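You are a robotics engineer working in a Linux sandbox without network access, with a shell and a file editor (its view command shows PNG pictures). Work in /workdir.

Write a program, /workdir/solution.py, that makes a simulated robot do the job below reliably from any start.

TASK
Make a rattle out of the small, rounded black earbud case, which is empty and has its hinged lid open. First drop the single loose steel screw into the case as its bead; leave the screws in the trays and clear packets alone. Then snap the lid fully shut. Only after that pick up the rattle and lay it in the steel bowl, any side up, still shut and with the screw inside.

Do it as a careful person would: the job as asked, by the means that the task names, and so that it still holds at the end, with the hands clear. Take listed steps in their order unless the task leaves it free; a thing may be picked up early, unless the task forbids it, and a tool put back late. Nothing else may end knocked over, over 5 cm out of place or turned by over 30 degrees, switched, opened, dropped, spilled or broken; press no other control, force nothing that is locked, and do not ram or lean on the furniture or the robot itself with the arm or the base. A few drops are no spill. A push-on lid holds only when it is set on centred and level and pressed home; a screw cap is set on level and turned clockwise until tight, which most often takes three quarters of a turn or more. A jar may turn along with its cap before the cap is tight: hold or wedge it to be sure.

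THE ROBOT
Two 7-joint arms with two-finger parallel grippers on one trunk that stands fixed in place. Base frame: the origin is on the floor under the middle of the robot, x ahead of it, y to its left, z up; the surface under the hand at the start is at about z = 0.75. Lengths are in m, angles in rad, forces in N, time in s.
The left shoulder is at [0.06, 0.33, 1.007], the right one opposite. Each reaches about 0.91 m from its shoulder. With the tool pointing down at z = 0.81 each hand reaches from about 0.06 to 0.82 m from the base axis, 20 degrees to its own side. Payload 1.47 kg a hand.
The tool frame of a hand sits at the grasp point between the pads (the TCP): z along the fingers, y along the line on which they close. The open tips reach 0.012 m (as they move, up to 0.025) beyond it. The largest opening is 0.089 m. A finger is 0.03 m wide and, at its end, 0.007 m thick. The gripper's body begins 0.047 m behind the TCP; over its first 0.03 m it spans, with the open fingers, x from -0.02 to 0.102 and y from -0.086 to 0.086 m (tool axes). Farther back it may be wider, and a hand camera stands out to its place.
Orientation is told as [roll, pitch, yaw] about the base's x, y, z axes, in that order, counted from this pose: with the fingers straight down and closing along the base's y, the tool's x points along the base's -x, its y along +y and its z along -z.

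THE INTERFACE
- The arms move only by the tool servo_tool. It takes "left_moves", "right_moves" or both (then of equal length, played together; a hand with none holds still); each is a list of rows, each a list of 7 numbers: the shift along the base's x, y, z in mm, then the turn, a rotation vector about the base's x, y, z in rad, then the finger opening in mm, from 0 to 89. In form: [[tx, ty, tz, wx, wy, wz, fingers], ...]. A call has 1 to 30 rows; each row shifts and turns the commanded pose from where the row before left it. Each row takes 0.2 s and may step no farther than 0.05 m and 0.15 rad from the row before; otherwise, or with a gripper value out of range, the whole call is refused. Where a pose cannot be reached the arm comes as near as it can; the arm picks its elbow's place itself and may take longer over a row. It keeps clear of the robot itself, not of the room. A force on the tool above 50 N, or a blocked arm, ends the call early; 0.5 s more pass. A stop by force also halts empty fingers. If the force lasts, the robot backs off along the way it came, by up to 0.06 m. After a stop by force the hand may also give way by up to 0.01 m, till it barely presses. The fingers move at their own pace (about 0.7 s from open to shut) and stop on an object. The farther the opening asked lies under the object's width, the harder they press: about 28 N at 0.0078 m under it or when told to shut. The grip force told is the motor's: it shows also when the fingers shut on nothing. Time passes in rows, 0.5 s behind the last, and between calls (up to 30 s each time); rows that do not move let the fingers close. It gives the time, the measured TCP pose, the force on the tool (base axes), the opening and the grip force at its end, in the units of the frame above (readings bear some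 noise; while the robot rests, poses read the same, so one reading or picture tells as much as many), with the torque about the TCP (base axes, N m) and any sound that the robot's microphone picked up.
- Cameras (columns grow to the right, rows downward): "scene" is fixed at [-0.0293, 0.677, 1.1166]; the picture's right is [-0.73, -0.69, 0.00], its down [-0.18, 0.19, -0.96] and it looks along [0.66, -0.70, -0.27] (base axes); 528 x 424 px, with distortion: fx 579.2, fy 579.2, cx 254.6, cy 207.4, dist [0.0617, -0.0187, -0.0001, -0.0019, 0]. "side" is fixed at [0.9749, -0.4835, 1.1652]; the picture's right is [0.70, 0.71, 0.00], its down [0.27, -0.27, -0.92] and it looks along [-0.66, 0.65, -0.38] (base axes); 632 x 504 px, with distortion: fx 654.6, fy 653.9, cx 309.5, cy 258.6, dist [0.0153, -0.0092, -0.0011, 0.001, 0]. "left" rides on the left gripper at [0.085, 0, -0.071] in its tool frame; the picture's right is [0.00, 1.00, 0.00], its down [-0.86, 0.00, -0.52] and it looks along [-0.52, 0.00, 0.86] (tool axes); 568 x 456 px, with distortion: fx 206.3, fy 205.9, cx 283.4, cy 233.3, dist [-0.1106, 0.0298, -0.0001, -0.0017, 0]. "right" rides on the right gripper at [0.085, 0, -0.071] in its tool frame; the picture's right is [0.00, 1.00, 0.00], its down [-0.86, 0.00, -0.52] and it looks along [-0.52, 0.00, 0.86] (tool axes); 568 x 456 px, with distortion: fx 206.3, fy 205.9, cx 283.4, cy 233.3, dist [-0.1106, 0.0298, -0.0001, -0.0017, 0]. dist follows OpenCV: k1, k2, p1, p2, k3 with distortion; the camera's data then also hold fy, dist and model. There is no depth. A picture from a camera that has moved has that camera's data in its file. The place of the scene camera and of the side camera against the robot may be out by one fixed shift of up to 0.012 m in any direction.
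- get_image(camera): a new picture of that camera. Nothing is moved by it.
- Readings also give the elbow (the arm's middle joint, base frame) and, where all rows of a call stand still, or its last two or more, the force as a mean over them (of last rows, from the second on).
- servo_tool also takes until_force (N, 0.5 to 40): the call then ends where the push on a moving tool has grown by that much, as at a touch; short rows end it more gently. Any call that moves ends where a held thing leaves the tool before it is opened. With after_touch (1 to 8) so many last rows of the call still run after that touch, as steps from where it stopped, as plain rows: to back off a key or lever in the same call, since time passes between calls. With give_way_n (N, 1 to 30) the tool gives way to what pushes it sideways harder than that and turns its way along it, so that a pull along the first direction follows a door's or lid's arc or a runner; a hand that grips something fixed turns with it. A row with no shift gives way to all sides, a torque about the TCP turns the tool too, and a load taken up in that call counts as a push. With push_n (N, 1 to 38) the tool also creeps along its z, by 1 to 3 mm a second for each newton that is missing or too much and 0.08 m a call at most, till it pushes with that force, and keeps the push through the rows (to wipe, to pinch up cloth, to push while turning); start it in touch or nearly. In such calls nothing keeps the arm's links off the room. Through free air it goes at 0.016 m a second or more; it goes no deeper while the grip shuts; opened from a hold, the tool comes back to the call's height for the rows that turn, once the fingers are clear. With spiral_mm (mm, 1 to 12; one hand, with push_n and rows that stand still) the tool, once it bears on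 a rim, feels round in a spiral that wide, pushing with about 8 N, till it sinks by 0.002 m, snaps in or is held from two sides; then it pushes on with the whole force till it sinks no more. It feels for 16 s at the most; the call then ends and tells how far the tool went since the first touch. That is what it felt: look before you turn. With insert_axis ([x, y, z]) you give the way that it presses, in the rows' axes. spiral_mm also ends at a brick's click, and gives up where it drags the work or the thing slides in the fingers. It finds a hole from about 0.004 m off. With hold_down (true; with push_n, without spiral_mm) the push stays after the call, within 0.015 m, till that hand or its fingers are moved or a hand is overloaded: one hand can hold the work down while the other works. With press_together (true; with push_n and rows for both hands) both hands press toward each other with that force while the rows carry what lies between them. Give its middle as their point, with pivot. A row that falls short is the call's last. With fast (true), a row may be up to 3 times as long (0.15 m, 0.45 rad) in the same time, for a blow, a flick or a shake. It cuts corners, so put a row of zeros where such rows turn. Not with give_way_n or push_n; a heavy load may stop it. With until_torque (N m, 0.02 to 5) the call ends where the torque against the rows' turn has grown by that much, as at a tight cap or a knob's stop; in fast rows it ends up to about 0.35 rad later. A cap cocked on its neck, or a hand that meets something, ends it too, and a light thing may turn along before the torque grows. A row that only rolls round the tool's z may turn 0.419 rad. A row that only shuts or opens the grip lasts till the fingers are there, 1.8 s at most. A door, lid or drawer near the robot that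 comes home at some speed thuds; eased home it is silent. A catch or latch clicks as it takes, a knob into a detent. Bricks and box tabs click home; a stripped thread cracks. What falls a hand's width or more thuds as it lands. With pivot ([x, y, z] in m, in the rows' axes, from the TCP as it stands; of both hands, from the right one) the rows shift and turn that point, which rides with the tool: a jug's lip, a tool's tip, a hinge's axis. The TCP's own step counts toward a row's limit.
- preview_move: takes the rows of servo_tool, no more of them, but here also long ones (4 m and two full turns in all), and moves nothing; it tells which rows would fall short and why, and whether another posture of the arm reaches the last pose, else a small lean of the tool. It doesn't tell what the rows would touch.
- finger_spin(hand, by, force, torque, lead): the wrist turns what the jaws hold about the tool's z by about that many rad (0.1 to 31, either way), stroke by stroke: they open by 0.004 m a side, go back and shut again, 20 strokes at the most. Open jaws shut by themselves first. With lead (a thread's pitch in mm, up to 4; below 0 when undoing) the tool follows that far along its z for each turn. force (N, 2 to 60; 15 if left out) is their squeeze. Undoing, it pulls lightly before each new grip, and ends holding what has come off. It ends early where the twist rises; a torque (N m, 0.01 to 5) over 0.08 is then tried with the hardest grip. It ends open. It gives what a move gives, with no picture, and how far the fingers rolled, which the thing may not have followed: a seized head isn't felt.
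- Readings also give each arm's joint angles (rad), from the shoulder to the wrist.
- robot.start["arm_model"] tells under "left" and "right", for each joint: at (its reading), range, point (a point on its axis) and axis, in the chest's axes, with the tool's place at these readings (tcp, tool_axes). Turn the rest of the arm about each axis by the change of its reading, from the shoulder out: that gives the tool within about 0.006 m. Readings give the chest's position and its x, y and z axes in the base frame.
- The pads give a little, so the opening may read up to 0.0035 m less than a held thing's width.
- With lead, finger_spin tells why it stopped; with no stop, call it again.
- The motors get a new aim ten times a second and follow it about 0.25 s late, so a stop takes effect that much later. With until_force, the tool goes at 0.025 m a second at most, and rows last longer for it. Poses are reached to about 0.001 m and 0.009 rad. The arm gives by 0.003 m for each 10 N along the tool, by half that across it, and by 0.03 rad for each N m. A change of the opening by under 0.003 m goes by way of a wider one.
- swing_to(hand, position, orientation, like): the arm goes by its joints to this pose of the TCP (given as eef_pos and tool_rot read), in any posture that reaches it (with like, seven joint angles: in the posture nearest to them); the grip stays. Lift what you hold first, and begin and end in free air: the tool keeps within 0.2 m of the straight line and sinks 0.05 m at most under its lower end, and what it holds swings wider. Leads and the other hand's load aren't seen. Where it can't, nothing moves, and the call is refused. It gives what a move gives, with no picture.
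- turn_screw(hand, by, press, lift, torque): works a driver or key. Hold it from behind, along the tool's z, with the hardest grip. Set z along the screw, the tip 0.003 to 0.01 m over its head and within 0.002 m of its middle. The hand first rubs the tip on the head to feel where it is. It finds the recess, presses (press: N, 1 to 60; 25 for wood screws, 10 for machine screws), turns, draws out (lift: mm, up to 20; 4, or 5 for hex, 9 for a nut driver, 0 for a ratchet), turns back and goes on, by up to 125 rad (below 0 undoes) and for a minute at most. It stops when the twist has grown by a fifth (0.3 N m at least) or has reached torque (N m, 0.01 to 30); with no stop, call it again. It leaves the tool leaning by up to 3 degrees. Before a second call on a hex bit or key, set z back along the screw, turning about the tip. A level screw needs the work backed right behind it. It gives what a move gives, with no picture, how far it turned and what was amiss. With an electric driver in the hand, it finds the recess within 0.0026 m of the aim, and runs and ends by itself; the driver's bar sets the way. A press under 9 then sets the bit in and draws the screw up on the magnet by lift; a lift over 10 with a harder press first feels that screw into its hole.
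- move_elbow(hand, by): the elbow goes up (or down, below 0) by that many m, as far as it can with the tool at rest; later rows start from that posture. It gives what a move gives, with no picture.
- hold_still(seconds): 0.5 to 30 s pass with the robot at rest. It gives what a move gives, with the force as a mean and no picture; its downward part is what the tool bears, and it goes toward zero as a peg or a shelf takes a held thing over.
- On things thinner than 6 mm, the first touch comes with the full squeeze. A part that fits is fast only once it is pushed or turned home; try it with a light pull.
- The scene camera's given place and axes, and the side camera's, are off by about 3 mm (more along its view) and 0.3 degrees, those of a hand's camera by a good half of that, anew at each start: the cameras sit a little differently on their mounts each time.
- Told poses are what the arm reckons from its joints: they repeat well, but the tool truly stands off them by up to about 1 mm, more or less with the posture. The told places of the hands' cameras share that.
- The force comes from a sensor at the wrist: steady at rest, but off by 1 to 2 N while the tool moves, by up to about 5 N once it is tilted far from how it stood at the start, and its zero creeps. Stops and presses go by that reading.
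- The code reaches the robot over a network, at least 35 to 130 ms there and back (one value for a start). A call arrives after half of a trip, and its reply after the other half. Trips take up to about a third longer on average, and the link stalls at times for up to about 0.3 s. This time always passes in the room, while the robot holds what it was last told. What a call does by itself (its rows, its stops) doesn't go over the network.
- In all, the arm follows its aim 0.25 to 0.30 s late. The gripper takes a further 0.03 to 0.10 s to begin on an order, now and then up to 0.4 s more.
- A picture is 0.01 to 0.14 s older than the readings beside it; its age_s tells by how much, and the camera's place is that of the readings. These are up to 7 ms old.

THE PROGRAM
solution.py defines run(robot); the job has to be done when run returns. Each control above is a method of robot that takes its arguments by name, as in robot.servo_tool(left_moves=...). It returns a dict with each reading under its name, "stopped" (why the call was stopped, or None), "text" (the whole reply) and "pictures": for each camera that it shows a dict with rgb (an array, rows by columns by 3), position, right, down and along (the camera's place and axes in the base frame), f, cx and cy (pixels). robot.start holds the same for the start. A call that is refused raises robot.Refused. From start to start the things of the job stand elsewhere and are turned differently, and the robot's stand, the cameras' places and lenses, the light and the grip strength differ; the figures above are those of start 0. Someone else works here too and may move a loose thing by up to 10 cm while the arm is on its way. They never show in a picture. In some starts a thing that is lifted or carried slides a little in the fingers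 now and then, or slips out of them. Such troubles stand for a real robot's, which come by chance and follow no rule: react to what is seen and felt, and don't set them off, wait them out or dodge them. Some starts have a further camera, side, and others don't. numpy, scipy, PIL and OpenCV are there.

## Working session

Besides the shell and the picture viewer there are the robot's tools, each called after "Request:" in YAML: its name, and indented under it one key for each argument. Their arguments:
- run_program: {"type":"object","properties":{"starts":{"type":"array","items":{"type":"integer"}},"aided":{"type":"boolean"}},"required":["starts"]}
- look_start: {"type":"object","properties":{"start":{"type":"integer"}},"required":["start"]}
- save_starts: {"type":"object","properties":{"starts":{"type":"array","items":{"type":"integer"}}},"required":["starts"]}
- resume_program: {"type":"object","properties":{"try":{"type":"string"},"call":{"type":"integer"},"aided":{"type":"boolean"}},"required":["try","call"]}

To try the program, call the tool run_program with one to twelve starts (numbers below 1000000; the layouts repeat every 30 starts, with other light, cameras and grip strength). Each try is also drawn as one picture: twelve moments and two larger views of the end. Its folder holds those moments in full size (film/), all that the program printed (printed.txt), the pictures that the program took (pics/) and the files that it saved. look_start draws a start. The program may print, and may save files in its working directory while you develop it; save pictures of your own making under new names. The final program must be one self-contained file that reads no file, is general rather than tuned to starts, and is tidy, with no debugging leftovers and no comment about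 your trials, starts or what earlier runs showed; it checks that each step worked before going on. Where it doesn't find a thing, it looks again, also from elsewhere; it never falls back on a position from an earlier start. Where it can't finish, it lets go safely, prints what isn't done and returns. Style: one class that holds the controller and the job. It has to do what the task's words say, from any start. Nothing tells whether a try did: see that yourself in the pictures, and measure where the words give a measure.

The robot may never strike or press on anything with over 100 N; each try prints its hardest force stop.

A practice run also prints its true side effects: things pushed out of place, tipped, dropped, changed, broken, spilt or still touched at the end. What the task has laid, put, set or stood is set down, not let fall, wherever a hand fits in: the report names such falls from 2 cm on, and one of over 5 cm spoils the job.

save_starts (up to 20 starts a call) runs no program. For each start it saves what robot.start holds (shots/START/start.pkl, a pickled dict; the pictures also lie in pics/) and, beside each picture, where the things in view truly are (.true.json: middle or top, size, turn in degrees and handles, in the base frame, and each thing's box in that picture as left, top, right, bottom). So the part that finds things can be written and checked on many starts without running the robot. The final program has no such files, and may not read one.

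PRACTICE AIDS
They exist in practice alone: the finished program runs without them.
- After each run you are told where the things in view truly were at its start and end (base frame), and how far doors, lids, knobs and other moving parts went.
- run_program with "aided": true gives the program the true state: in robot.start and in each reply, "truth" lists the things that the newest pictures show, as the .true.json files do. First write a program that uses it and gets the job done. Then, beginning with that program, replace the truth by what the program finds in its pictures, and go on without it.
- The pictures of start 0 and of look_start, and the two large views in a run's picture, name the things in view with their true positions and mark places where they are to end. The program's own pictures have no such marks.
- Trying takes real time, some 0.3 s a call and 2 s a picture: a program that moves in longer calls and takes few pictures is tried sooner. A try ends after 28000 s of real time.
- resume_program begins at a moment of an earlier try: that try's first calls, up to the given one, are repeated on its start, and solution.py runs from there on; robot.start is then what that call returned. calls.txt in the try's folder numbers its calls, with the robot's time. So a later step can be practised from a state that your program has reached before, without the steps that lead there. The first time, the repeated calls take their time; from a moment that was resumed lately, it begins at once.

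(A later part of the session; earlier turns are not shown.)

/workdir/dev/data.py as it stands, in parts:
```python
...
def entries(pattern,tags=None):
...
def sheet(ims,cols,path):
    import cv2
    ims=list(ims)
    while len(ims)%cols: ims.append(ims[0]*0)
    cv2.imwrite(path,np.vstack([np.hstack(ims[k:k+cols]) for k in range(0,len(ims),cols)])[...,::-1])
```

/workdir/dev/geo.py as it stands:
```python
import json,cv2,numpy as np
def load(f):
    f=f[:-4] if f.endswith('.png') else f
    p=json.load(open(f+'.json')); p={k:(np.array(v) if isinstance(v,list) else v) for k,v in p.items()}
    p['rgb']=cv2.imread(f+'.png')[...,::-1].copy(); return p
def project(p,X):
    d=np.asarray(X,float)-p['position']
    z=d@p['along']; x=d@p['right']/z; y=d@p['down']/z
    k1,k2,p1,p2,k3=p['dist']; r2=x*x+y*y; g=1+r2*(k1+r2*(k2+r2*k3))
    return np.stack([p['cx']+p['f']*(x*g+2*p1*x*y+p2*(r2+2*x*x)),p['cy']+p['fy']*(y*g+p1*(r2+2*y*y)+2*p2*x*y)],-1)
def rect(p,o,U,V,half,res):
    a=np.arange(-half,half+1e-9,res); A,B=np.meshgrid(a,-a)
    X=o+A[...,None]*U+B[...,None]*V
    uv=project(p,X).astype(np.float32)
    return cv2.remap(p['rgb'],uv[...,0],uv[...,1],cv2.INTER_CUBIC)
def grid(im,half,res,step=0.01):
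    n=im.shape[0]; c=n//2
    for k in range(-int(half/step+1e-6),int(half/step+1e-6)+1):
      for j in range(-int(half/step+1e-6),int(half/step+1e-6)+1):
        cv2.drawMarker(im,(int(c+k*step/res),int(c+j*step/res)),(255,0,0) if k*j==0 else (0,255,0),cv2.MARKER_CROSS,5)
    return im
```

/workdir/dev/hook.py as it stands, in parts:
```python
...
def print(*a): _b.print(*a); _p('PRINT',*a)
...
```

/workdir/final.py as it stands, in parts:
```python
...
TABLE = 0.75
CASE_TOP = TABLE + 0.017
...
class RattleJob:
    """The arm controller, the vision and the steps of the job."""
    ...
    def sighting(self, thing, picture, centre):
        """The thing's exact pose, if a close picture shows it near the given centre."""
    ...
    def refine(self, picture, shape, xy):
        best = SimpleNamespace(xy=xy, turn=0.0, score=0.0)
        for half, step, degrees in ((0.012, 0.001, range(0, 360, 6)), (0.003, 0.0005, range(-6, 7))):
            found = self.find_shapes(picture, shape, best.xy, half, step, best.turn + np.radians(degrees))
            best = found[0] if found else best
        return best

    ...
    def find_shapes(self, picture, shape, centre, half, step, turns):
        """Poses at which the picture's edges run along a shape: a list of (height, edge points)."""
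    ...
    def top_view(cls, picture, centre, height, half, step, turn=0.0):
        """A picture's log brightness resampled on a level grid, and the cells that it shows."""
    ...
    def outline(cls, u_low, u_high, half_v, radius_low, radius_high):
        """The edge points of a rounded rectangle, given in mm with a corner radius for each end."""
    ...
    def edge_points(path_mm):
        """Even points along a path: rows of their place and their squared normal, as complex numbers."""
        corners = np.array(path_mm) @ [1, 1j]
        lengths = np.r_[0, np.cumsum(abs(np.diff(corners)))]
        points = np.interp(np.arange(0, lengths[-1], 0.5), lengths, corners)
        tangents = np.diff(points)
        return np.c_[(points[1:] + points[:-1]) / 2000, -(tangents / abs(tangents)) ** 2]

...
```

Request:
run_program:
  starts: [0,4,23,26]
  aided: true

```text
start 0: the program ran to its end; ended at 467 s after 335 calls; force stops 0; side effects: cover was pushed out of place; picture: runs/015_start0/film.png
truly, at the start (base frame, m): screw middle [0.532, 0.034, 0.752], turned 43.0 degrees; earbud case middle [0.599, -0.117, 0.76], turned -42.0 degrees; earbud case lid middle [0.62, -0.094, 0.789], turned to 100.0 degrees (shut 0.0, open 100.0); steel bowl middle [0.59, 0.33, 0.773], turned 149.0 degrees; blanking plate middle [0.654, 0.024, 0.768], turned 180.0 degrees; black phone middle [0.699, -0.149, 0.759], turned -71.0 degrees
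truly, at the end (base frame, m): screw middle [0.584, 0.351, 0.772], turned 25.0 degrees; earbud case middle [0.582, 0.335, 0.778], turned 106.0 degrees; earbud case lid middle [0.596, 0.339, 0.777], turned to 0.0 degrees (shut 0.0, open 100.0); steel bowl middle [0.59, 0.33, 0.773], turned 151.0 degrees; jute sacking middle [0.723, -0.344, 0.76], its own corners [[0.521, -0.113, 0.753], [0.619, -0.646, 0.752], [0.949, -0.586, 0.754], [0.845, -0.076, 0.754]], 70% lying open; clear wrapper middle [0.734, 0.425, 0.754], its own corners [[0.763, 0.368, 0.752], [0.78, 0.467, 0.752], [0.71, 0.483, 0.755], [0.685, 0.386, 0.752]], 98% lying open
truly, parts that move: earbud case lid turns from 0 (shut) to 100 (open) degrees: 100 at the start, -0 to 100 on the way, 0 at the end; piano switch rocker turns from 0 (shut) to 10 (open) degrees: 0 at the start, 0 to 0 on the way, 0 at the end; piano switch rocker turns from 0 (shut) to 10 (open) degrees: 0 at the start, 0 to 0 on the way, 0 at the end; piano switch rocker turns from 0 (shut) to 10 (open) degrees: 0 at the start, 0 to 0 on the way, 0 at the end; piano switch rocker turns from 0 (shut) to 10 (open) degrees: -0 at the start, -0 to -0 on the way, -0 at the end
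The case slipped out of the fingers.
The case slipped out of the fingers.
The case slipped out of the fingers.
The case slipped out of the fingers.
The case slipped out of the fingers.
The case slipped out of the fingers.
The case slipped out of the fingers.
Stopped: the case was not found.
Not done: the rattle is not in the bowl.

start 4: the program ran to its end; ended at 162 s after 99 calls; force stops 0; side effects: none; picture: runs/015_start4/film.png
truly, at the start (base frame, m): screw middle [0.442, 0.001, 0.752], turned -125.0 degrees; earbud case middle [0.549, -0.117, 0.76], turned -42.0 degrees; earbud case lid middle [0.57, -0.094, 0.789], turned to 100.0 degrees (shut 0.0, open 100.0); steel bowl middle [0.431, 0.157, 0.773], turned 179.0 degrees; blanking plate middle [0.604, 0.024, 0.768], turned 180.0 degrees; blanking plate middle [0.668, 0.035, 0.782], turned -97.0 degrees; blanking plate middle [0.653, 0.027, 0.766], turned 37.0 degrees; blanking plate middle [0.656, 0.0, 0.765], turned -180.0 degrees; green bottle cap middle [0.641, -0.038, 0.762], turned -90.0 degrees; blanking plate middle [0.692, 0.039, 0.764], turned -97.0 degrees; fennel sachet middle [0.655, -0.039, 0.754], its own corners [[0.614, -0.004, 0.754], [0.614, -0.074, 0.754], [0.695, -0.074, 0.754], [0.695, -0.004, 0.754]], 100% lying open; blanking plate middle [0.726, 0.011, 0.774], turned 152.0 degrees; socket insert middle [0.721, 0.022, 0.76], turned 7.0 degrees; black phone middle [0.649, -0.149, 0.759], turned -71.0 degrees; piano switch rocker middle [0.779, 0.223, 0.771], turned to 0.0 degrees (shut 0.0, open 10.0); jute sacking middle [0.674, -0.344, 0.76], its own corners [[0.472, -0.115, 0.753], [0.569, -0.646, 0.752], [0.899, -0.586, 0.754], [0.796, -0.077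, 0.754]], 70% lying open
truly, at the end (base frame, m): screw middle [0.546, -0.113, 0.761], turned -138.0 degrees; earbud case middle [0.549, -0.117, 0.76], turned -42.0 degrees; earbud case lid middle [0.57, -0.094, 0.789], turned to 100.0 degrees (shut 0.0, open 100.0); steel bowl middle [0.431, 0.157, 0.773], turned 179.0 degrees; jute sacking middle [0.674, -0.344, 0.76], its own corners [[0.472, -0.115, 0.753], [0.569, -0.646, 0.752], [0.899, -0.586, 0.754], [0.796, -0.077, 0.754]], 70% lying open; green card scrap middle [0.66, 0.534, 0.753], its own corners [[0.631, 0.55, 0.753], [0.666, 0.501, 0.753], [0.689, 0.518, 0.752], [0.654, 0.566, 0.754]], 100% lying open; clear wrapper middle [0.684, 0.425, 0.754], its own corners [[0.713, 0.368, 0.752], [0.73, 0.467, 0.752], [0.66, 0.483, 0.755], [0.635, 0.386, 0.752]], 98% lying open
truly, parts that move: earbud case lid turns from 0 (shut) to 100 (open) degrees: 100 at the start, 100 to 100 on the way, 100 at the end; piano switch rocker turns from 0 (shut) to 10 (open) degrees: 0 at the start, 0 to 0 on the way, 0 at the end
Stopped: the screw was not found.
Not done: the screw is not in the case; the lid is not shut; the rattle is not in the bowl.

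start 23: the program ran to its end; ended at 328 s after 217 calls; force stops 0; side effects: none; picture: runs/015_start23/film.png
truly, at the start (base frame, m): screw middle [0.364, 0.206, 0.752], turned 84.0 degrees; earbud case middle [0.499, -0.067, 0.76], turned -42.0 degrees; earbud case lid middle [0.52, -0.044, 0.789], turned to 100.0 degrees (shut 0.0, open 100.0); steel bowl middle [0.509, 0.224, 0.773], turned -22.0 degrees; black phone middle [0.599, -0.099, 0.759], turned -71.0 degrees; jute sacking middle [0.624, -0.294, 0.76], its own corners [[0.422, -0.065, 0.753], [0.519, -0.596, 0.752], [0.849, -0.536, 0.754], [0.746, -0.027, 0.754]], 70% lying open; blanking plate middle [0.554, 0.074, 0.768], turned 180.0 degrees; blanking plate middle [0.618, 0.085, 0.782], turned -97.0 degrees; green bottle cap middle [0.591, 0.012, 0.762], turned -90.0 degrees; blanking plate middle [0.603, 0.077, 0.766], turned 37.0 degrees; fennel sachet middle [0.605, 0.011, 0.754], its own corners [[0.564, 0.046, 0.754], [0.564, -0.024, 0.754], [0.645, -0.024, 0.754], [0.645, 0.046, 0.754]], 100% lying open; blanking plate middle [0.606, 0.05, 0.765], turned -180.0 degrees; blanking plate middle [0.642, 0.089, 0.764], turned -97.0 degrees; small oil bottle middle [0.703, -0.054, 0.765], turned 111.0 degrees; piano switch rocker middle [0.729, 0.273, 0.771], turned to 0.0 degrees (shut 0.0, open 10.0); blanking plate middle [0.676, 0.061, 0.774], turned 152.0 degrees
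truly, at the end (base frame, m): screw middle [0.533, -0.069, 0.762], turned -145.0 degrees; earbud case middle [0.532, -0.056, 0.773], turned 34.0 degrees; earbud case lid middle [0.54, -0.068, 0.772], turned to 0.0 degrees (shut 0.0, open 100.0); steel bowl middle [0.509, 0.224, 0.773], turned -22.0 degrees; clear wrapper middle [0.634, 0.475, 0.754], its own corners [[0.663, 0.418, 0.752], [0.68, 0.517, 0.752], [0.61, 0.533, 0.755], [0.585, 0.436, 0.752]], 98% lying open; jute sacking middle [0.624, -0.294, 0.76], its own corners [[0.421, -0.062, 0.753], [0.519, -0.596, 0.752], [0.849, -0.536, 0.754], [0.746, -0.027, 0.754]], 70% lying open; green card scrap middle [0.61, 0.584, 0.753], its own corners [[0.581, 0.6, 0.753], [0.616, 0.551, 0.753], [0.639, 0.568, 0.752], [0.604, 0.616, 0.754]], 100% lying open; packed screw middle [0.712, 0.324, 0.755], turned -76.0 degrees; wrapped screw packet middle [0.716, 0.324, 0.757], its own corners [[0.734, 0.308, 0.757], [0.725, 0.346, 0.756], [0.697, 0.339, 0.757], [0.707, 0.302, 0.757]], 100% lying open; packed screw middle [0.72, 0.323, 0.755], turned 112.0 degrees
truly, parts that move: earbud case lid turns from 0 (shut) to 100 (open) degrees: 100 at the start, -0 to 100 on the way, 0 at the end; piano switch rocker turns from 0 (shut) to 10 (open) degrees: 0 at the start, 0 to 0 on the way, 0 at the end; piano switch rocker turns from 0 (shut) to 10 (open) degrees: 0 at the start, 0 to 0 on the way, 0 at the end; piano switch rocker turns from 0 (shut) to 10 (open) degrees: -0 at the start, -0 to -0 on the way, -0 at the end
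The case slipped out of the fingers.
The case slipped out of the fingers.
The case slipped out of the fingers.
Stopped: the case was not found.
Not done: the rattle is not in the bowl.

start 26: the program ran to its end; ended at 346 s after 221 calls; force stops 0; side effects: none; picture: runs/015_start26/film.png
truly, at the start (base frame, m): screw middle [0.54, -0.033, 0.752], turned 125.0 degrees; earbud case middle [0.599, -0.117, 0.76], turned -42.0 degrees; earbud case lid middle [0.62, -0.094, 0.789], turned to 100.0 degrees (shut 0.0, open 100.0); steel bowl middle [0.598, 0.29, 0.773], turned -110.0 degrees; black phone middle [0.699, -0.149, 0.759], turned -71.0 degrees; jute sacking middle [0.724, -0.344, 0.76], its own corners [[0.522, -0.115, 0.753], [0.619, -0.646, 0.752], [0.949, -0.586, 0.754], [0.846, -0.077, 0.754]], 70% lying open; green bottle cap middle [0.691, -0.038, 0.762], turned -90.0 degrees; blanking plate middle [0.654, 0.024, 0.768], turned 180.0 degrees; fennel sachet middle [0.705, -0.039, 0.754], its own corners [[0.664, -0.004, 0.754], [0.664, -0.074, 0.754], [0.745, -0.074, 0.754], [0.745, -0.004, 0.754]], 100% lying open; blanking plate middle [0.706, 0.0, 0.765], turned -180.0 degrees; blanking plate middle [0.718, 0.035, 0.782], turned -97.0 degrees; blanking plate middle [0.703, 0.027, 0.766], turned 37.0 degrees; small oil bottle middle [0.803, -0.104, 0.765], turned 111.0 degrees; blanking plate middle [0.742, 0.039, 0.764], turned -97.0 degrees; oil bottle cap middle [0.824, -0.095, 0.766], turned 111.0 degrees; blanking plate middle [0.776, 0.011, 0.774], turned 152.0 degrees
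truly, at the end (base frame, m): earbud case middle [0.598, 0.29, 0.775], turned -75.0 degrees; earbud case lid middle [0.599, 0.29, 0.761], turned to -0.0 degrees (shut 0.0, open 100.0); steel bowl middle [0.598, 0.289, 0.773], turned -110.0 degrees; jute sacking middle [0.723, -0.344, 0.76], its own corners [[0.521, -0.112, 0.753], [0.619, -0.646, 0.752], [0.949, -0.586, 0.754], [0.845, -0.076, 0.754]], 70% lying open
truly, parts that move: earbud case lid turns from 0 (shut) to 100 (open) degrees: 100 at the start, -0 to 100 on the way, -0 at the end; piano switch rocker turns from 0 (shut) to 10 (open) degrees: 0 at the start, 0 to 0 on the way, 0 at the end; piano switch rocker turns from 0 (shut) to 10 (open) degrees: 0 at the start, 0 to 0 on the way, 0 at the end; piano switch rocker turns from 0 (shut) to 10 (open) degrees: -0 at the start, -0 to -0 on the way, -0 at the end
The case slipped out of the fingers.
The case slipped out of the fingers.
The case slipped out of the fingers.
The case did not come up with the fingers.
The case slipped out of the fingers.
The case slipped out of the fingers.
The case slipped out of the fingers.
The case slipped out of the fingers.
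The rattle lies shut in the bowl.
```

```bash
cd /workdir && for d in runs/015*; do echo $d; grep -E "^RES|^PRINT [SN]|PRINT The (case did|rat)" $d/log.txt | sed "s/'name': 'earbud case', //; s/'size': \[[^]]*\], //" | cut -c1-260; done
```

```text
runs/015_start0
RES 6 tilted 16 fell by [6. 2.] {'centre': [0.608, -0.113, 0.765], 'yaw': -45.0, 'tilt': 10, 'foot_top_z': [0.752, 0.778]} lid -0.0 [0.59, 0.33, 0.773]
RES 5 tilted 32 fell by [-13. -16.] {'centre': [0.589, -0.111, 0.761], 'yaw': -45.0, 'tilt': 2, 'foot_top_z': [0.752, 0.769]} lid -0.0 [0.59, 0.33, 0.773]
RES 4 tilted 15 fell by [-4. -0.] {'centre': [0.597, -0.065, 0.759], 'yaw': -43.0, 'tilt': 4, 'foot_top_z': [0.75, 0.769]} lid -0.0 [0.59, 0.33, 0.773]
RES 3 tilted 8 fell by [4. 1.] {'centre': [0.602, 0.02, 0.757], 'yaw': -52.0, 'tilt': 0, 'foot_top_z': [0.75, 0.765]} lid -0.0 [0.59, 0.33, 0.773]
RES 2 tilted 8 fell by [-14. -15.] {'centre': [0.582, 0.093, 0.757], 'yaw': -70.0, 'tilt': 0, 'foot_top_z': [0.75, 0.765]} lid -0.0 [0.59, 0.33, 0.773]
RES 1 tilted 24 fell by [-60. -55.] {'centre': [0.532, 0.2, 0.768], 'yaw': -3.0, 'tilt': 180, 'foot_top_z': [0.761, 0.776]} lid -0.0 [0.59, 0.33, 0.773]
RES 0 tilted 24 fell by [  53. -127.] {'centre': [0.645, 0.147, 0.771], 'yaw': 26.0, 'tilt': 90, 'foot_top_z': [0.75, 0.792]} lid 0.0 [0.59, 0.33, 0.773]
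PRINT Stopped: the case was not found.
PRINT Not done: the rattle is not in the bowl.
runs/015_start23
RES 6 tilted 18 fell by [ -7. -10.] {'centre': [0.492, -0.076, 0.76], 'yaw': -42.0, 'tilt': 2, 'foot_top_z': [0.752, 0.769]} lid -0.0 [0.509, 0.224, 0.773]
RES 5 tilted 0 fell by [-3.  0.] {'centre': [0.497, -0.046, 0.761], 'yaw': -16.0, 'tilt': 1, 'foot_top_z': [0.753, 0.769]} lid -0.0 [0.509, 0.224, 0.773]
RES 4 tilted 40 fell by [ 32. -40.] {'centre': [0.532, -0.056, 0.773], 'yaw': 34.0, 'tilt': 90, 'foot_top_z': [0.752, 0.795]} lid 0.0 [0.509, 0.224, 0.773]
PRINT Stopped: the case was not found.
PRINT Not done: the rattle is not in the bowl.
runs/015_start26
RES 6 tilted 9 fell by [2. 6.] {'centre': [0.603, -0.11, 0.761], 'yaw': -38.0, 'tilt': 2, 'foot_top_z': [0.752, 0.769]} lid -0.0 [0.598, 0.29, 0.773]
RES 5 tilted 3 fell by [ 8. -7.] {'centre': [0.608, -0.103, 0.761], 'yaw': -33.0, 'tilt': 2, 'foot_top_z': [0.752, 0.77]} lid -0.0 [0.598, 0.29, 0.773]
RES 4 tilted 12 fell by [-12.  -7.] {'centre': [0.588, -0.073, 0.76], 'yaw': -42.0, 'tilt': 4, 'foot_top_z': [0.749, 0.77]} lid -0.0 [0.598, 0.29, 0.773]
PRINT The case did not come up with the fingers.
RES 3 tilted 7 fell by [-68.  22.] {'centre': [0.532, 0.028, 0.757], 'yaw': -64.0, 'tilt': 0, 'foot_top_z': [0.75, 0.765]} lid -0.0 [0.598, 0.29, 0.773]
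RES 2 tilted 6 fell by [-3. 12.] {'centre': [0.596, 0.099, 0.757], 'yaw': -50.0, 'tilt': 0, 'foot_top_z': [0.75, 0.765]} lid -0.0 [0.598, 0.29, 0.773]
RES 1 tilted 28 fell by [  61. -126.] {'centre': [0.659, 0.089, 0.759], 'yaw': -119.0, 'tilt': 3, 'foot_top_z': [0.75, 0.768]} lid -0.0 [0.598, 0.29, 0.773]
RES 0 tilted 20 fell by [108. -31.] {'centre': [0.706, 0.204, 0.77], 'yaw': -137.0, 'tilt': 180, 'foot_top_z': [0.763, 0.778]} lid -0.0 [0.598, 0.289, 0.773]
PRINT The rattle lies shut in the bowl.
runs/015_start4
PRINT Stopped: the screw was not found.
PRINT Not done: the screw is not in the case; the lid is not shut; the rattle is not in the bowl.
```

```bash
cd /workdir && sed 's/ J \[[^]]*\]//' runs/015_start4/log.txt | sed -n 28,62p | cut -c1-240; ls runs/015_start4/pics | grep png | head -20
```

```text
16 PIC find>examine>look
   SIGHT case [ 0.5505 -0.115 ] 317 score 0.86 True ERR [1.5 2. ] -1
17 36.0 r examine>calibrate>look>move [0.5379, -0.0311, 0.8551] [0.007, 0.005, 1.717] F [0.1, 0.0, 0.1] gap 0.0 
18 PIC find>examine>calibrate>look
   SIGHT case [ 0.5505 -0.117 ] 317 score 0.84 True ERR [1.5 0. ] -1
   SIGHT case [ 0.5498 -0.1158] 317 score 0.84 True ERR [0.7 1.3] -1
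   ONCASE None [0.442, 0.001, 0.752] {'right': np.complex128(-0.0011004725442522144-0.0006090736308331802j)}
19 41.0 r find>examine>look>move [0.3773, -0.0527, 0.8553] [-0.003, -0.001, -2.421] F [0.3, 0.0, 0.0] gap 0.0 
20 PIC find_for_trip>find>examine>look
   SIGHT screw [0.442  0.0015] 55 score 30.97  ERR [-0.   0.5] 0
21 44.1 r load_screw>pick_screw>move [0.4429, 0.0017, 0.8548] [-0.002, -0.005, 2.529] F [-0.2, 0.0, 0.1] gap 0.0268 
22 45.1 r load_screw>pick_screw>move [0.4417, 0.0013, 0.8162] [0.004, 0.002, 2.531] F [0.1, 0.2, 0.4] gap 0.0268 
23 49.0 r load_screw>pick_screw>touch_down>move [0.442, 0.0008, 0.7753] [-0.009, 0.0, 2.531] F [-0.1, 0.0, 1.0] gap 0.0268 ['stopped in row 16 (right hand): the force on the tool changed by as much as was asked; the commanded pose now ']
24 49.8 r load_screw>pick_screw>move [0.4424, 0.0015, 0.7753] [0.004, 0.001, 2.53] F [0.2, -1.5, 2.4] gap 0.0268 
25 50.8 r load_screw>pick_screw>grip [0.4424, 0.0024, 0.7753] [0.0, 0.002, 2.531] F [1.1, 0.1, 3.9] gap 0.018 
26 52.7 r load_screw>pick_screw>rise>move [0.4417, 0.0016, 0.8531] [0.002, 0.002, 2.529] F [-0.2, -0.1, 0.0] gap 0.018 
27 53.9 r find_in_passing>find_in_passing>look>move [0.4871, -0.0575, 0.8554] [-0.001, -0.003, 2.391] F [-0.3, 0.1, 0.0] gap 0.018 
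28 PIC drop_screw>find_in_passing>find_in_passing>look
   SIGHT case [ 0.5492 -0.1165] 318 score 0.84 True ERR [0.2 0.5] 0
29 55.5 r load_screw>drop_screw>move [0.5407, -0.1114, 0.8556] [0.002, -0.003, 2.409] F [0.0, 0.0, 0.1] gap 0.018 
30 56.5 r load_screw>drop_screw>move [0.5391, -0.1115, 0.8111] [0.004, -0.001, 2.407] F [-0.1, 0.3, 0.0] gap 0.018 
31 58.0 r load_screw>drop_screw>move [0.5393, -0.1102, 0.7983] [-0.006, 0.003, 2.408] F [0.0, -0.1, 0.1] gap 0.018 
32 59.0 r load_screw>drop_screw>grip [0.5394, -0.1103, 0.7984] [-0.006, 0.003, 2.408] F [-0.1, -0.1, 0.1] gap 0.0216 
33 60.4 r load_screw>drop_screw>rise>move [0.5394, -0.111, 0.8546] [0.003, -0.002, 2.408] F [-0.1, -0.1, -0.1] gap 0.0216 
34 62.8 r find>examine>look>move [0.4709, -0.1505, 0.8541] [0.0, 0.005, -2.726] F [-0.2, -0.1, -0.1] gap 0.0216 
35 PIC find>examine>look
   SIGHT case [ 0.5498 -0.116 ] 317 score 0.86 True ERR [0.7 1. ] -1
   ONCASE None [0.546, -0.113, 0.761] {'right': np.complex128(-0.0011004725442522144-0.0006090736308331802j)}
36 64.7 r find>examine>look>move [0.3771, -0.054, 0.8554] [0.002, 0.0, -2.431] F [-0.2, -0.2, 0.2] gap 0.0216 
37 PIC find_for_trip>find>examine>look
   SIGHT screw None [0.442 0.002] [0.546, -0.113, 0.761]
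38 66.1 r find_for_trip>find>look>move [0.378, -0.0541, 0.9101] [0.0, 0.002, -2.431] F [0.1, 0.1, -0.1] gap 0.0216 
39 PIC load_screw>find_for_trip>find>look
   GUESS screw [([0.549, -0.118], 4.37)] [0.546, -0.113, 0.761]
40 68.8 r find>examine>look>move [0.4726, -0.1519, 0.8555] [-0.007, -0.007, -2.733] F [0.1, 0.0, 0.3] gap 0.0216 
000_left.png
000_right.png
000_scene.png
000_side.png
008_left.png
010_left.png
016_right.png
018_right.png
021_right.png
023_right.png
026_right.png
035_right.png
044_right.png
046_right.png
048_right.png
051_right.png
053_right.png
056_right.png
058_right.png
064_left.png
```

```bash
cd /workdir && cat > dev/v2.py <<'EOF'
import sys; sys.path.insert(0,'/workdir/dev')
from geo import *
import math
a=math.radians(-42); u=np.array([math.cos(a),math.sin(a),0]); v=np.array([-math.sin(a),math.cos(a),0])
ims=[]
for n in ('021','035','044'):
    p=load('runs/015_start4/pics/%s_right'%n)
    im=rect(p,np.array([0.549,-0.117,0.767]),u,v,0.036,0.00018); ims.append(np.uint8(255*(im/255.)**0.7))
cv2.imwrite('dev/o.png',np.hstack(ims)[...,::-1])
EOF
python dev/v2.py; cat dev/t6.py; cat dev/data.py
```

```text
import sys,time; sys.path.insert(0,'dev'); sys.path.insert(0,'.')
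from data import *; from geo import load; from final import *
J=RattleJob(SimpleNamespace(start={})); J.screw_inside=True
for e in entries('006_start2',['survey','case_b','screw_over','dropped','shut','bowl_over','final']):
    if e['cam']=='scene': continue
    p=load(e['file']); t0=time.time(); T=e['T']
    if e['tag']=='survey':
        for th in LIKELY: print(th,J.guesses(th,p,(0.5,0.0)),time.time()-t0)
        continue
    th,n={'screw_over':('screw','screw'),'bowl_over':('bowl','steel bowl')}.get(e['tag'],('case','earbud case'))
    f=J.sighting(th,p,np.array(T[n]['centre'][:2])+0.005)
    print(e['tag'],f.xy,np.degrees(f.turn),f.score,T[n]['centre'],T[n]['yaw'],time.time()-t0)
    if th=='case': print(J.screw_on_case(f) if f.open else J.lies_in_bowl(f))
import glob,pickle,os,json,numpy as np
from geo import load
def entries(pattern,tags=None):
    out=[]
    for d in sorted(glob.glob('/workdir/runs/'+pattern)):
        if not os.path.exists(d+'/log.pkl'): continue
        L=pickle.load(open(d+'/log.pkl','rb'))
        fs=sorted(f for f in glob.glob(d+'/pics/*.png') if not os.path.basename(f).startswith('000'))
        for e,f in zip(L,fs):
            assert f.endswith(e['cam']+'.png'),(f,e['cam'])
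            e['file']=f; e['run']=os.path.basename(d)
            if tags is None or e['tag'] in tags: out.append(e)
    return out
def sheet(ims,cols,path):
    import cv2
    ims=list(ims)
    while len(ims)%cols: ims.append(ims[0]*0)
    cv2.imwrite(path,np.vstack([np.hstack(ims[k:k+cols]) for k in range(0,len(ims),cols)])[...,::-1])
```

View /workdir/dev/o.png

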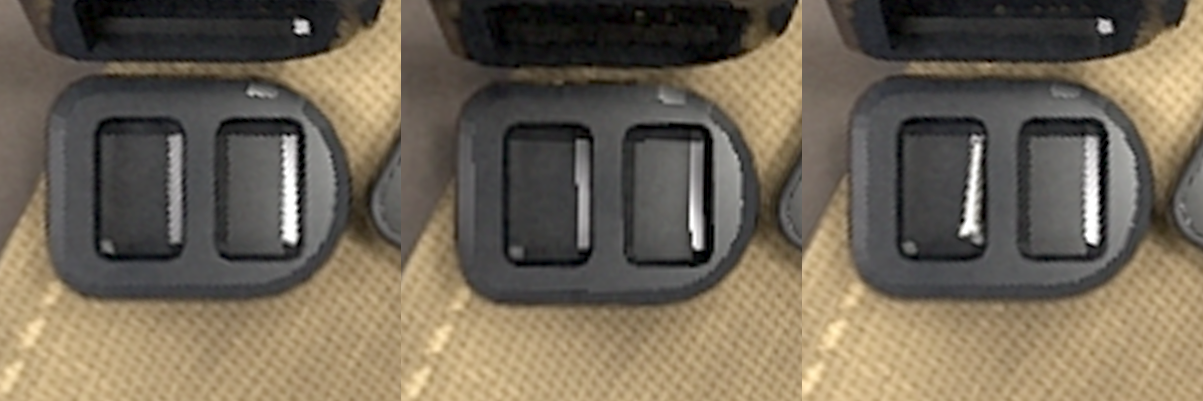

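```bash
cd /workdir && cat > dev/t7.py <<'EOF'
import sys,time; sys.path.insert(0,'dev'); sys.path.insert(0,'.')
from data import *; from geo import load; from final import *
J=RattleJob(SimpleNamespace(start={'left_finger_gap':0,'right_finger_gap':0}))
import pickle
R={}
for pat in ('007*','008*','014*','015*'):
  for e in entries(pat):
    if e['cam']=='scene': continue
    T=e['T']; c=np.array(T['earbud case']['centre'][:2])
    if T['earbud case lid']['now']<90: continue
    p=load(e['file'])
    if np.linalg.norm(p['position'][:2]-c)>0.015 or p['position'][2]>0.94: continue
    f=J.sighting('case',p,c)
    if f is None: print('none',e['file']); continue
    f.has=np.linalg.norm(np.array(T['screw']['centre'][:2])-c)<0.025 and T['screw']['centre'][2]<0.765
    f.tag=e['tag']; f.yaw=math.degrees(math.atan2(-p['along'][1],-p['along'][0])); f.cam=e['cam']
    R.setdefault(e['run'],[]).append(f)
pickle.dump(R,open('dev/wells.pkl','wb'))
for k,v in R.items(): print(k,[(f.cam[0],round(f.yaw),int(f.has)) for f in v])
EOF
python dev/t7.py
```

```text
007_start16 [('r', 21, 0), ('r', -83, 0), ('r', 48, 0), ('r', 21, 1)]
008_start13 [('r', 21, 0), ('r', -85, 0), ('r', 48, 0), ('r', 21, 1)]
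008_start14 [('r', 31, 0), ('r', -74, 0), ('r', 47, 0), ('r', 31, 1)]
008_start15 [('r', 19, 0), ('r', -87, 0), ('r', 47, 0), ('r', 18, 1)]
008_start17 [('r', 28, 0), ('r', -77, 0), ('r', 48, 0), ('r', 28, 1)]
008_start18 [('r', 23, 0), ('r', -81, 0), ('r', 24, 0), ('r', 24, 0), ('r', 47, 0), ('r', 24, 1)]
008_start19 [('r', 28, 0), ('r', -76, 0), ('r', 46, 0), ('r', 29, 1)]
008_start20 [('r', 22, 0), ('r', -83, 0), ('r', 48, 0), ('r', 21, 1)]
008_start27 [('r', 29, 0), ('r', -77, 0), ('r', 48, 0), ('r', 29, 1)]
008_start28 [('r', 26, 0), ('r', -79, 0), ('l', -132, 0), ('l', -45, 1)]
008_start29 [('r', 20, 0), ('r', -84, 0), ('r', 49, 0), ('r', 20, 1)]
014_start11 [('r', 23, 0), ('r', -82, 0), ('r', -42, 0), ('r', 24, 1)]
014_start22 [('r', 22, 0), ('r', -83, 0), ('r', -42, 0), ('r', 22, 1)]
014_start23 [('r', 31, 0), ('r', -74, 0), ('r', -42, 0), ('r', 31, 1)]
014_start24 [('r', 26, 0), ('r', -79, 0), ('r', -42, 0), ('r', 25, 1)]
014_start25 [('r', 23, 0), ('r', -81, 0), ('r', -43, 0), ('r', 24, 1)]
014_start26 [('r', 22, 0), ('r', -83, 0), ('r', -42, 0), ('r', 22, 1)]
014_start29 [('r', 21, 0), ('r', -85, 0), ('r', -42, 0), ('r', 20, 1)]
014_start3 [('r', 28, 0), ('r', -77, 0), ('r', 48, 0), ('r', 28, 1)]
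014_start4 [('r', 23, 0), ('r', -82, 0), ('r', -42, 0), ('r', 24, 1)]
014_start8 [('r', 20, 0), ('r', -84, 0), ('r', -43, 0), ('r', 20, 1)]
015_start0 [('r', 21, 0), ('r', -84, 0), ('r', -42, 0), ('r', 22, 1)]
015_start23 [('r', 30, 0), ('r', -74, 0), ('r', -43, 0), ('r', 32, 1)]
015_start26 [('r', 22, 0), ('r', -83, 0), ('r', -42, 0), ('r', 22, 1)]
015_start4 [('r', 23, 0), ('r', -81, 0), ('r', -43, 0), ('r', 24, 1), ('r', 23, 1)]
```

```bash
cd /workdir && cat > dev/t8.py <<'EOF'
import sys,time; sys.path.insert(0,'dev'); sys.path.insert(0,'.')
from data import *; from geo import load; from final import *
J=RattleJob(SimpleNamespace(start={'left_finger_gap':0,'right_finger_gap':0}))
R=pickle.load(open('dev/wells.pkl','rb'))
step,half=0.0004,np.array([0.030,0.022])
def view(f): return J.top_view(f.picture,f.xy,CASE_TOP,half,step,f.turn)[0][...,2].copy()
def diff(a,b,k=3):
    now,before=view(a),view(b)
    W=np.eye(2,3,dtype=np.float32)
    try: _,W=cv2.findTransformECC(now,before,W,cv2.MOTION_EUCLIDEAN,(3,30,1e-4),None,5)
    except cv2.error: print('ecc fail')
    before=cv2.warpAffine(before,W,before.shape[::-1],flags=cv2.INTER_LINEAR|cv2.WARP_INVERSE_MAP,borderMode=cv2.BORDER_REPLICATE)
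    before+=np.median(now-before)
    return now,before,now-cv2.dilate(before,np.ones((k,k),np.uint8))
def blob(d,t):
    lab,n=ndimage.label(d>t)
    if not n: return 0
    return np.bincount(lab[lab>0]).max()*0.16
ims=[]
for k,v in R.items():
    E=[f for f in v if not f.has]; P=[f for f in v if f.has]
    row=[]
    for a,b in ((P[0],E[0]),(P[0],E[-1]),(E[0],E[-1]),(E[1],E[0])):
        now,bef,d=diff(a,b); row.append('%5.1f/%5.1f'%(blob(d,0.25),blob(d,0.4)))
        if len(row)==1: ims+= [np.uint8(np.clip((now-3)*95,0,255)),np.uint8(np.clip(d*300,0,255))]
    print(k.ljust(12),'same',row[0],'other',row[1],'| neg',row[2],row[3])
sheet([np.dstack([i]*3) for i in ims],8,'dev/o.png')
EOF
python dev/t8.py
```

```text
007_start16  same  54.4/ 51.0 other  54.1/ 49.9 | neg   0.2/  0.0   4.8/  1.3
008_start13  same  49.9/ 46.9 other  49.6/ 45.8 | neg   0.2/  0.0   9.1/  5.9
008_start14  same  40.6/ 36.5 other  40.0/ 34.6 | neg   0.5/  0.0  13.3/  8.2
008_start15  same  55.4/ 50.4 other  54.1/ 48.8 | neg   0.0/  0.0   8.2/  3.4
008_start17  same  65.3/ 59.5 other  65.1/ 59.8 | neg   3.4/  0.5   3.5/  1.3
008_start18  same  64.2/ 58.9 other  64.2/ 58.9 | neg   1.1/  0.2  15.0/  2.7
008_start19  same  51.2/ 47.8 other  51.4/ 48.6 | neg   0.5/  0.0   7.2/  4.6
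008_start20  same  57.9/ 51.8 other  58.2/ 51.4 | neg   0.0/  0.0   3.5/  1.4
008_start27  same  51.0/ 47.4 other  51.8/ 47.7 | neg   0.0/  0.0   4.6/  1.9
008_start28  same  59.8/ 52.6 other  58.9/ 51.2 | neg  16.8/  2.4   8.8/  3.7
008_start29  same  56.3/ 52.3 other  56.3/ 51.8 | neg   0.0/  0.0   4.5/  2.4
014_start11  same  62.4/ 56.5 other  61.6/ 55.5 | neg  20.0/ 10.6   7.7/  1.9
014_start22  same  56.3/ 50.4 other  67.4/ 53.8 | neg  50.1/ 32.6   3.5/  1.1
014_start23  same  64.0/ 59.8 other  64.8/ 60.0 | neg  37.9/ 20.8   7.5/  3.4
014_start24  same  84.0/ 76.2 other  86.7/ 77.6 | neg  23.8/ 12.8  10.2/  4.5
014_start25  same  57.4/ 51.4 other  56.2/ 51.5 | neg  27.2/ 19.2   2.7/  0.2
014_start26  same  54.9/ 49.8 other  55.0/ 49.9 | neg  19.2/ 12.6   2.6/  1.3
014_start29  same  54.1/ 49.1 other  52.2/ 47.4 | neg  26.6/ 16.6   5.3/  2.9
014_start3   same  39.4/ 34.4 other  38.6/ 35.2 | neg   1.6/  0.0   0.5/  0.0
014_start4   same  52.6/ 49.3 other  53.8/ 49.0 | neg  22.7/ 15.2   8.3/  3.0
014_start8   same  49.4/ 44.3 other  49.0/ 44.0 | neg  17.9/  7.2   9.1/  2.9
015_start0   same  66.6/ 59.8 other  66.7/ 60.6 | neg  12.8/  1.9   3.0/  0.0
015_start23  same  55.4/ 49.8 other  57.4/ 51.2 | neg  34.6/ 16.2  17.1/ 13.1
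015_start26  same  59.4/ 55.2 other  59.0/ 53.6 | neg  20.0/ 11.2   3.4/  1.8
015_start4   same  23.5/ 15.2 other  23.8/ 15.0 | neg  25.1/ 16.2   5.6/  2.1
```

View /workdir/dev/o.png

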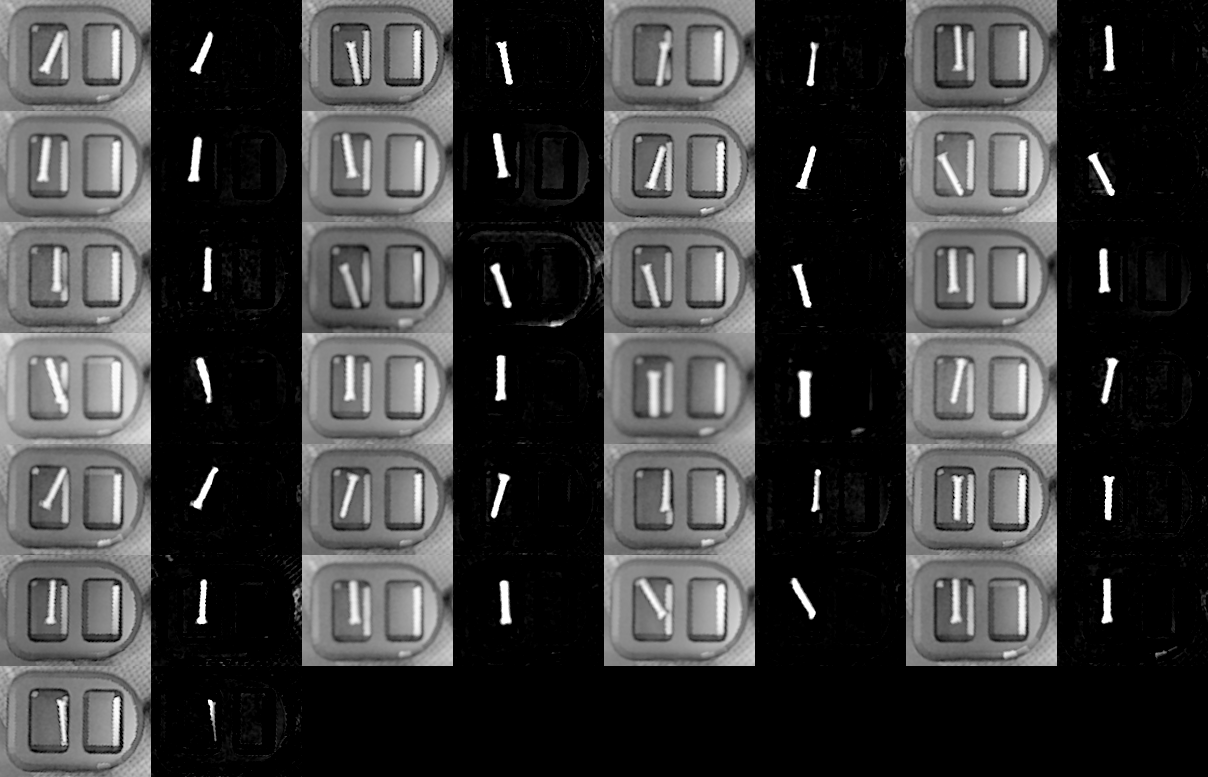

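```bash
cd /workdir; cat > dev/v3.py <<'EOF'
import sys,time; sys.path.insert(0,'dev'); sys.path.insert(0,'.')
from data import *; from geo import *; import math
ims=[]
for e in entries('015*'):
    c=e['T'].get('earbud case')
    if e['cam']=='scene' or not c or c['tilt']<8: continue
    p=load(e['file']); d=np.linalg.norm(p['position'][:2]-c['centre'][:2])
    if d>0.06: continue
    a=math.radians(c['yaw']); u=np.array([math.cos(a),math.sin(a),0]); v=np.array([-math.sin(a),math.cos(a),0])
    z=c['centre'][2]+0.006
    im=rect(p,np.array([*c['centre'][:2],z]),u,v,0.05,0.00035); im=np.ascontiguousarray(np.uint8(255*(im/255.)**0.7)); grid(im,0.05,0.00035)
    cv2.putText(im,'%s t%d d%.0f'%(e['run'][4:],c['tilt'],d*1000),(2,14),0,0.5,(255,255,0),1); ims.append(im)
print(len(ims)); sheet(ims[:20],5,'dev/o.png')
EOF
python dev/v3.py; grep -A14 "RES 0 " runs/015_start0/log.txt | sed 's/ J \[[^]]*\]//' | cut -c1-200
```

```text
33
RES 0 tilted 24 fell by [  53. -127.] {'name': 'earbud case', 'centre': [0.645, 0.147, 0.771], 'size': [0.056, 0.042, 0.015], 'yaw': 26.0, 'tilt': 90, 'foot_top_z': [0.75, 0.792]} lid 0.0 [0.59, 0.33,
PRINT The case slipped out of the fingers.
174 255.3 l find>examine>look>move [0.5065, 0.2836, 0.8555] [0.004, -0.004, 3.035] F [-0.1, 0.1, 0.0] gap 0.0 
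175 PIC find>examine>look
   SIGHT case None [0.592 0.274] [0.645, 0.147, 0.771]
176 256.8 l find>look>move [0.5068, 0.282, 0.9094] [-0.004, 0.002, 3.035] F [-0.1, 0.2, -0.7] gap 0.0 
177 PIC find>look
   GUESS case [([0.638, 0.158], 0.56), ([0.599, 0.338], 0.41)] [0.645, 0.147, 0.771]
178 259.9 l find>examine>look>move [0.5568, 0.1824, 0.8547] [0.0, -0.007, 2.852] F [-0.6, -0.2, -0.4] gap 0.0 
179 PIC find>examine>look
   SIGHT case [0.642  0.1488] 33 score 0.65 False ERR [-3.   1.8] 7
180 262.0 l find>examine>look>move [0.5046, 0.3294, 0.8555] [0.003, 0.009, -3.142] F [-0.5, 0.2, -0.2] gap 0.0 
181 PIC carry_rattle>find>examine>look
   SIGHT bowl [0.589 0.33 ] 0 score 0.61  ERR [-1.  0.] 29
182 263.6 l find>examine>look>move [0.5613, 0.1737, 0.8552] [-0.005, -0.009, 2.84] F [0.0, 0.0, 0.2] gap 0.0 
```

View /workdir/dev/o.png

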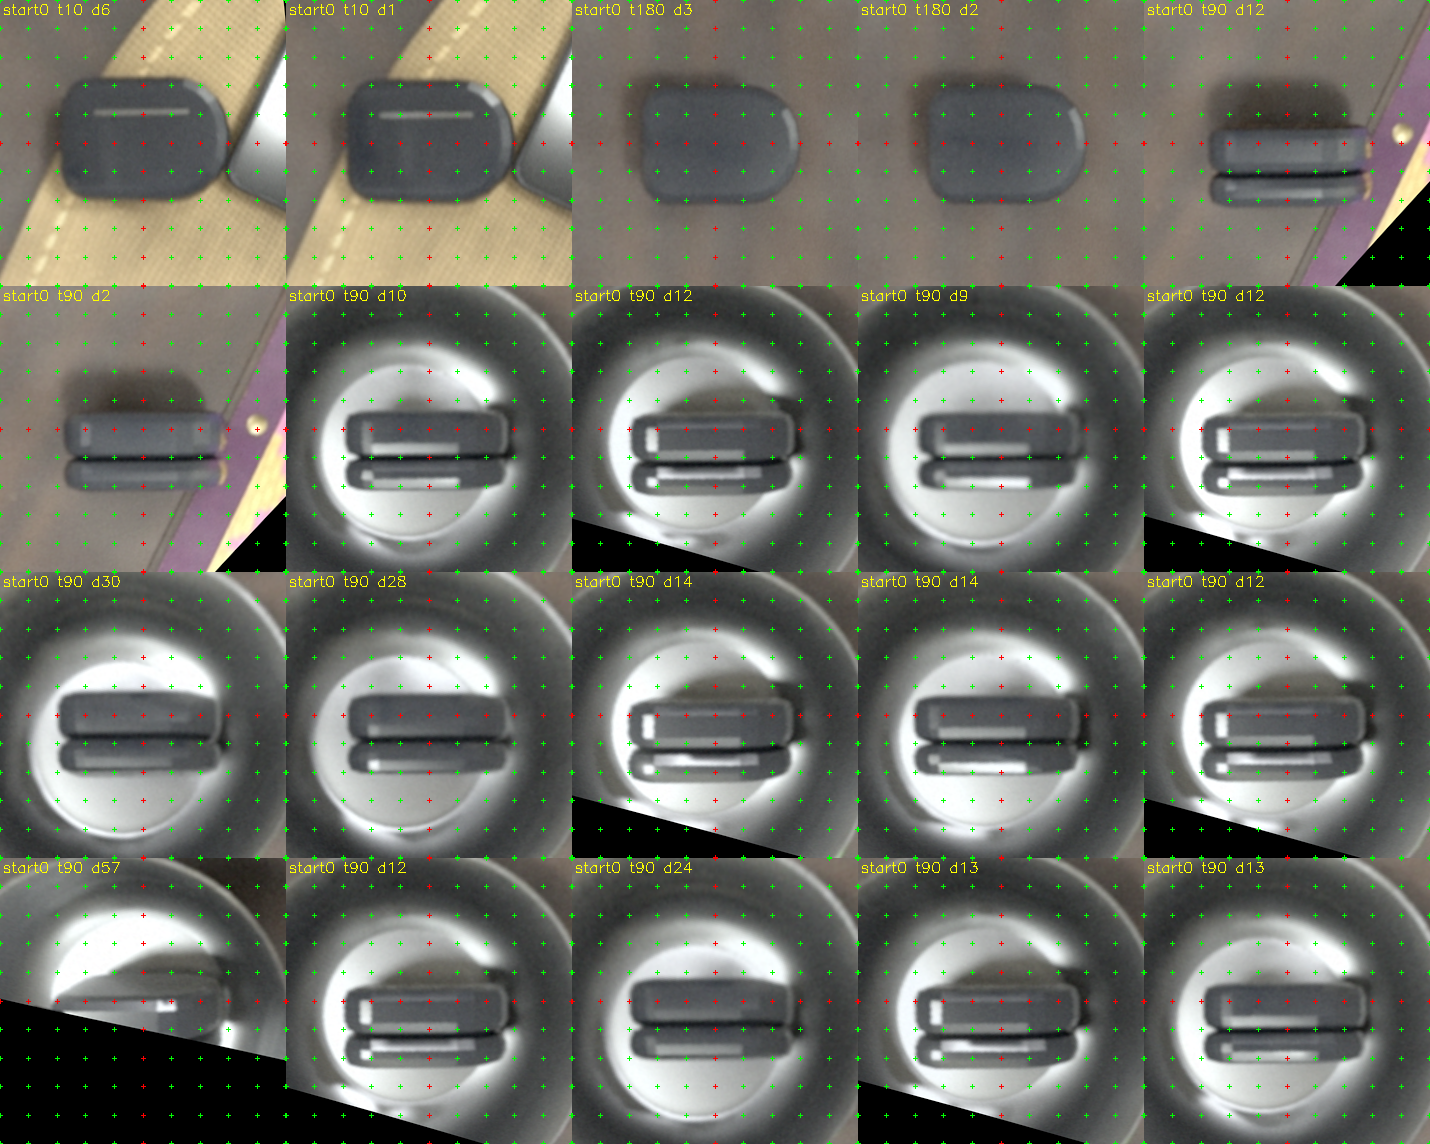

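```bash
cd /workdir && cat > dev/t9.py <<'EOF'
import sys,time; sys.path.insert(0,'dev'); sys.path.insert(0,'.')
from data import *; from geo import load; from final import *
from multiprocessing import Pool
cv2.setNumThreads(1)
J=RattleJob(SimpleNamespace(start={'left_finger_gap':0,'right_finger_gap':0}))
def two(h): return np.vstack([J.outline(-h,h,13.5,4,4),J.edge_points([(3-h,-1.5),(h-3,-1.5)]),J.edge_points([(3-h,-3.5),(h-3,-3.5)])])
S={'open':J.open_shape,'flat':J.shut_shape,'edge':[(TABLE+0.030,two(27.5))],'end':[(TABLE+0.040,two(21))]}
def one(e):
    T=e['T']; c=np.array(T['earbud case']['centre'][:2]); p=load(e['file'])
    d=np.linalg.norm(p['position'][:2]-c); t=T['earbud case']['tilt']
    kind='open' if T['earbud case lid']['now']>80 else 'edge' if 60<t<120 else 'flat'
    if 'passing' in e['tag'] and kind!='open': return None
    if d<0.015: 
        return ('on',kind+('-bowl' if np.linalg.norm(c-T['steel bowl']['centre'][:2])<0.03 else '')+('-up' if t>150 else ''),{k:J.refine(p,s,c).score for k,s in S.items()},e['file'])
    if e['run'].startswith('015') and d>0.1:
        out={}
        for k,s in S.items():
            f=[g for g in J.find_shapes(p,s,p['position'][:2],0.05,0.00125,np.radians(np.arange(0,360,7.5))) if np.linalg.norm(g.xy-c)>0.05]
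            out[k]=J.refine(p,s,f[0].xy).score if f else 0
        return ('off','',out,e['file'])
E=[e for pat in ('008*','014*','015*') for e in entries(pat) if e['cam']!='scene']
R=[r for r in Pool(8).map(one,E) if r]
for key in sorted({r[:2] for r in R}):
    Q=[r for r in R if r[:2]==key]
    print(key,len(Q),' '.join('%s %.2f-%.2f'%(k,min(r[2][k] for r in Q),max(r[2][k] for r in Q)) for k in S))
for k in S: print(k,[(round(r[2][k],2),r[3][14:]) for r in sorted([r for r in R if r[0]=='off'],key=lambda r:-r[2][k])[:4]])
EOF
nproc; time python dev/t9.py
```

```text
2
('off', '') 145 open 0.06-0.45 flat 0.09-0.64 edge 0.10-0.70 end 0.12-0.65
('on', 'edge') 4 open 0.25-0.34 flat 0.48-0.66 edge 0.78-0.86 end 0.70-0.77
('on', 'edge-bowl') 12 open 0.32-0.36 flat 0.56-0.68 edge 0.81-0.84 end 0.73-0.77
('on', 'flat') 91 open 0.34-0.44 flat 0.75-0.91 edge 0.35-0.44 end 0.41-0.55
('on', 'flat-bowl') 20 open 0.37-0.48 flat 0.74-0.88 edge 0.45-0.53 end 0.52-0.58
('on', 'flat-bowl-up') 1 open 0.45-0.45 flat 0.82-0.82 edge 0.29-0.29 end 0.42-0.42
('on', 'flat-up') 4 open 0.32-0.36 flat 0.75-0.90 edge 0.26-0.33 end 0.28-0.38
('on', 'open') 99 open 0.79-0.87 flat 0.67-0.75 edge 0.23-0.44 end 0.29-0.47
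open [(0.45, '015_start23/pics/173_left.png'), (0.4, '015_start0/pics/351_right.png'), (0.38, '015_start23/pics/144_right.png'), (0.38, '015_start0/pics/353_right.png')]
flat [(0.64, '015_start0/pics/351_right.png'), (0.61, '015_start0/pics/319_right.png'), (0.6, '015_start23/pics/173_left.png'), (0.6, '015_start0/pics/349_right.png')]
edge [(0.7, '015_start4/pics/081_left.png'), (0.65, '015_start23/pics/215_left.png'), (0.63, '015_start0/pics/321_right.png'), (0.62, '015_start23/pics/175_left.png')]
end [(0.65, '015_start23/pics/131_left.png'), (0.65, '015_start23/pics/162_left.png'), (0.65, '015_start4/pics/081_left.png'), (0.62, '015_start23/pics/215_left.png')]
real	2m4.605s
user	4m3.683s
sys	0m1.917s
```

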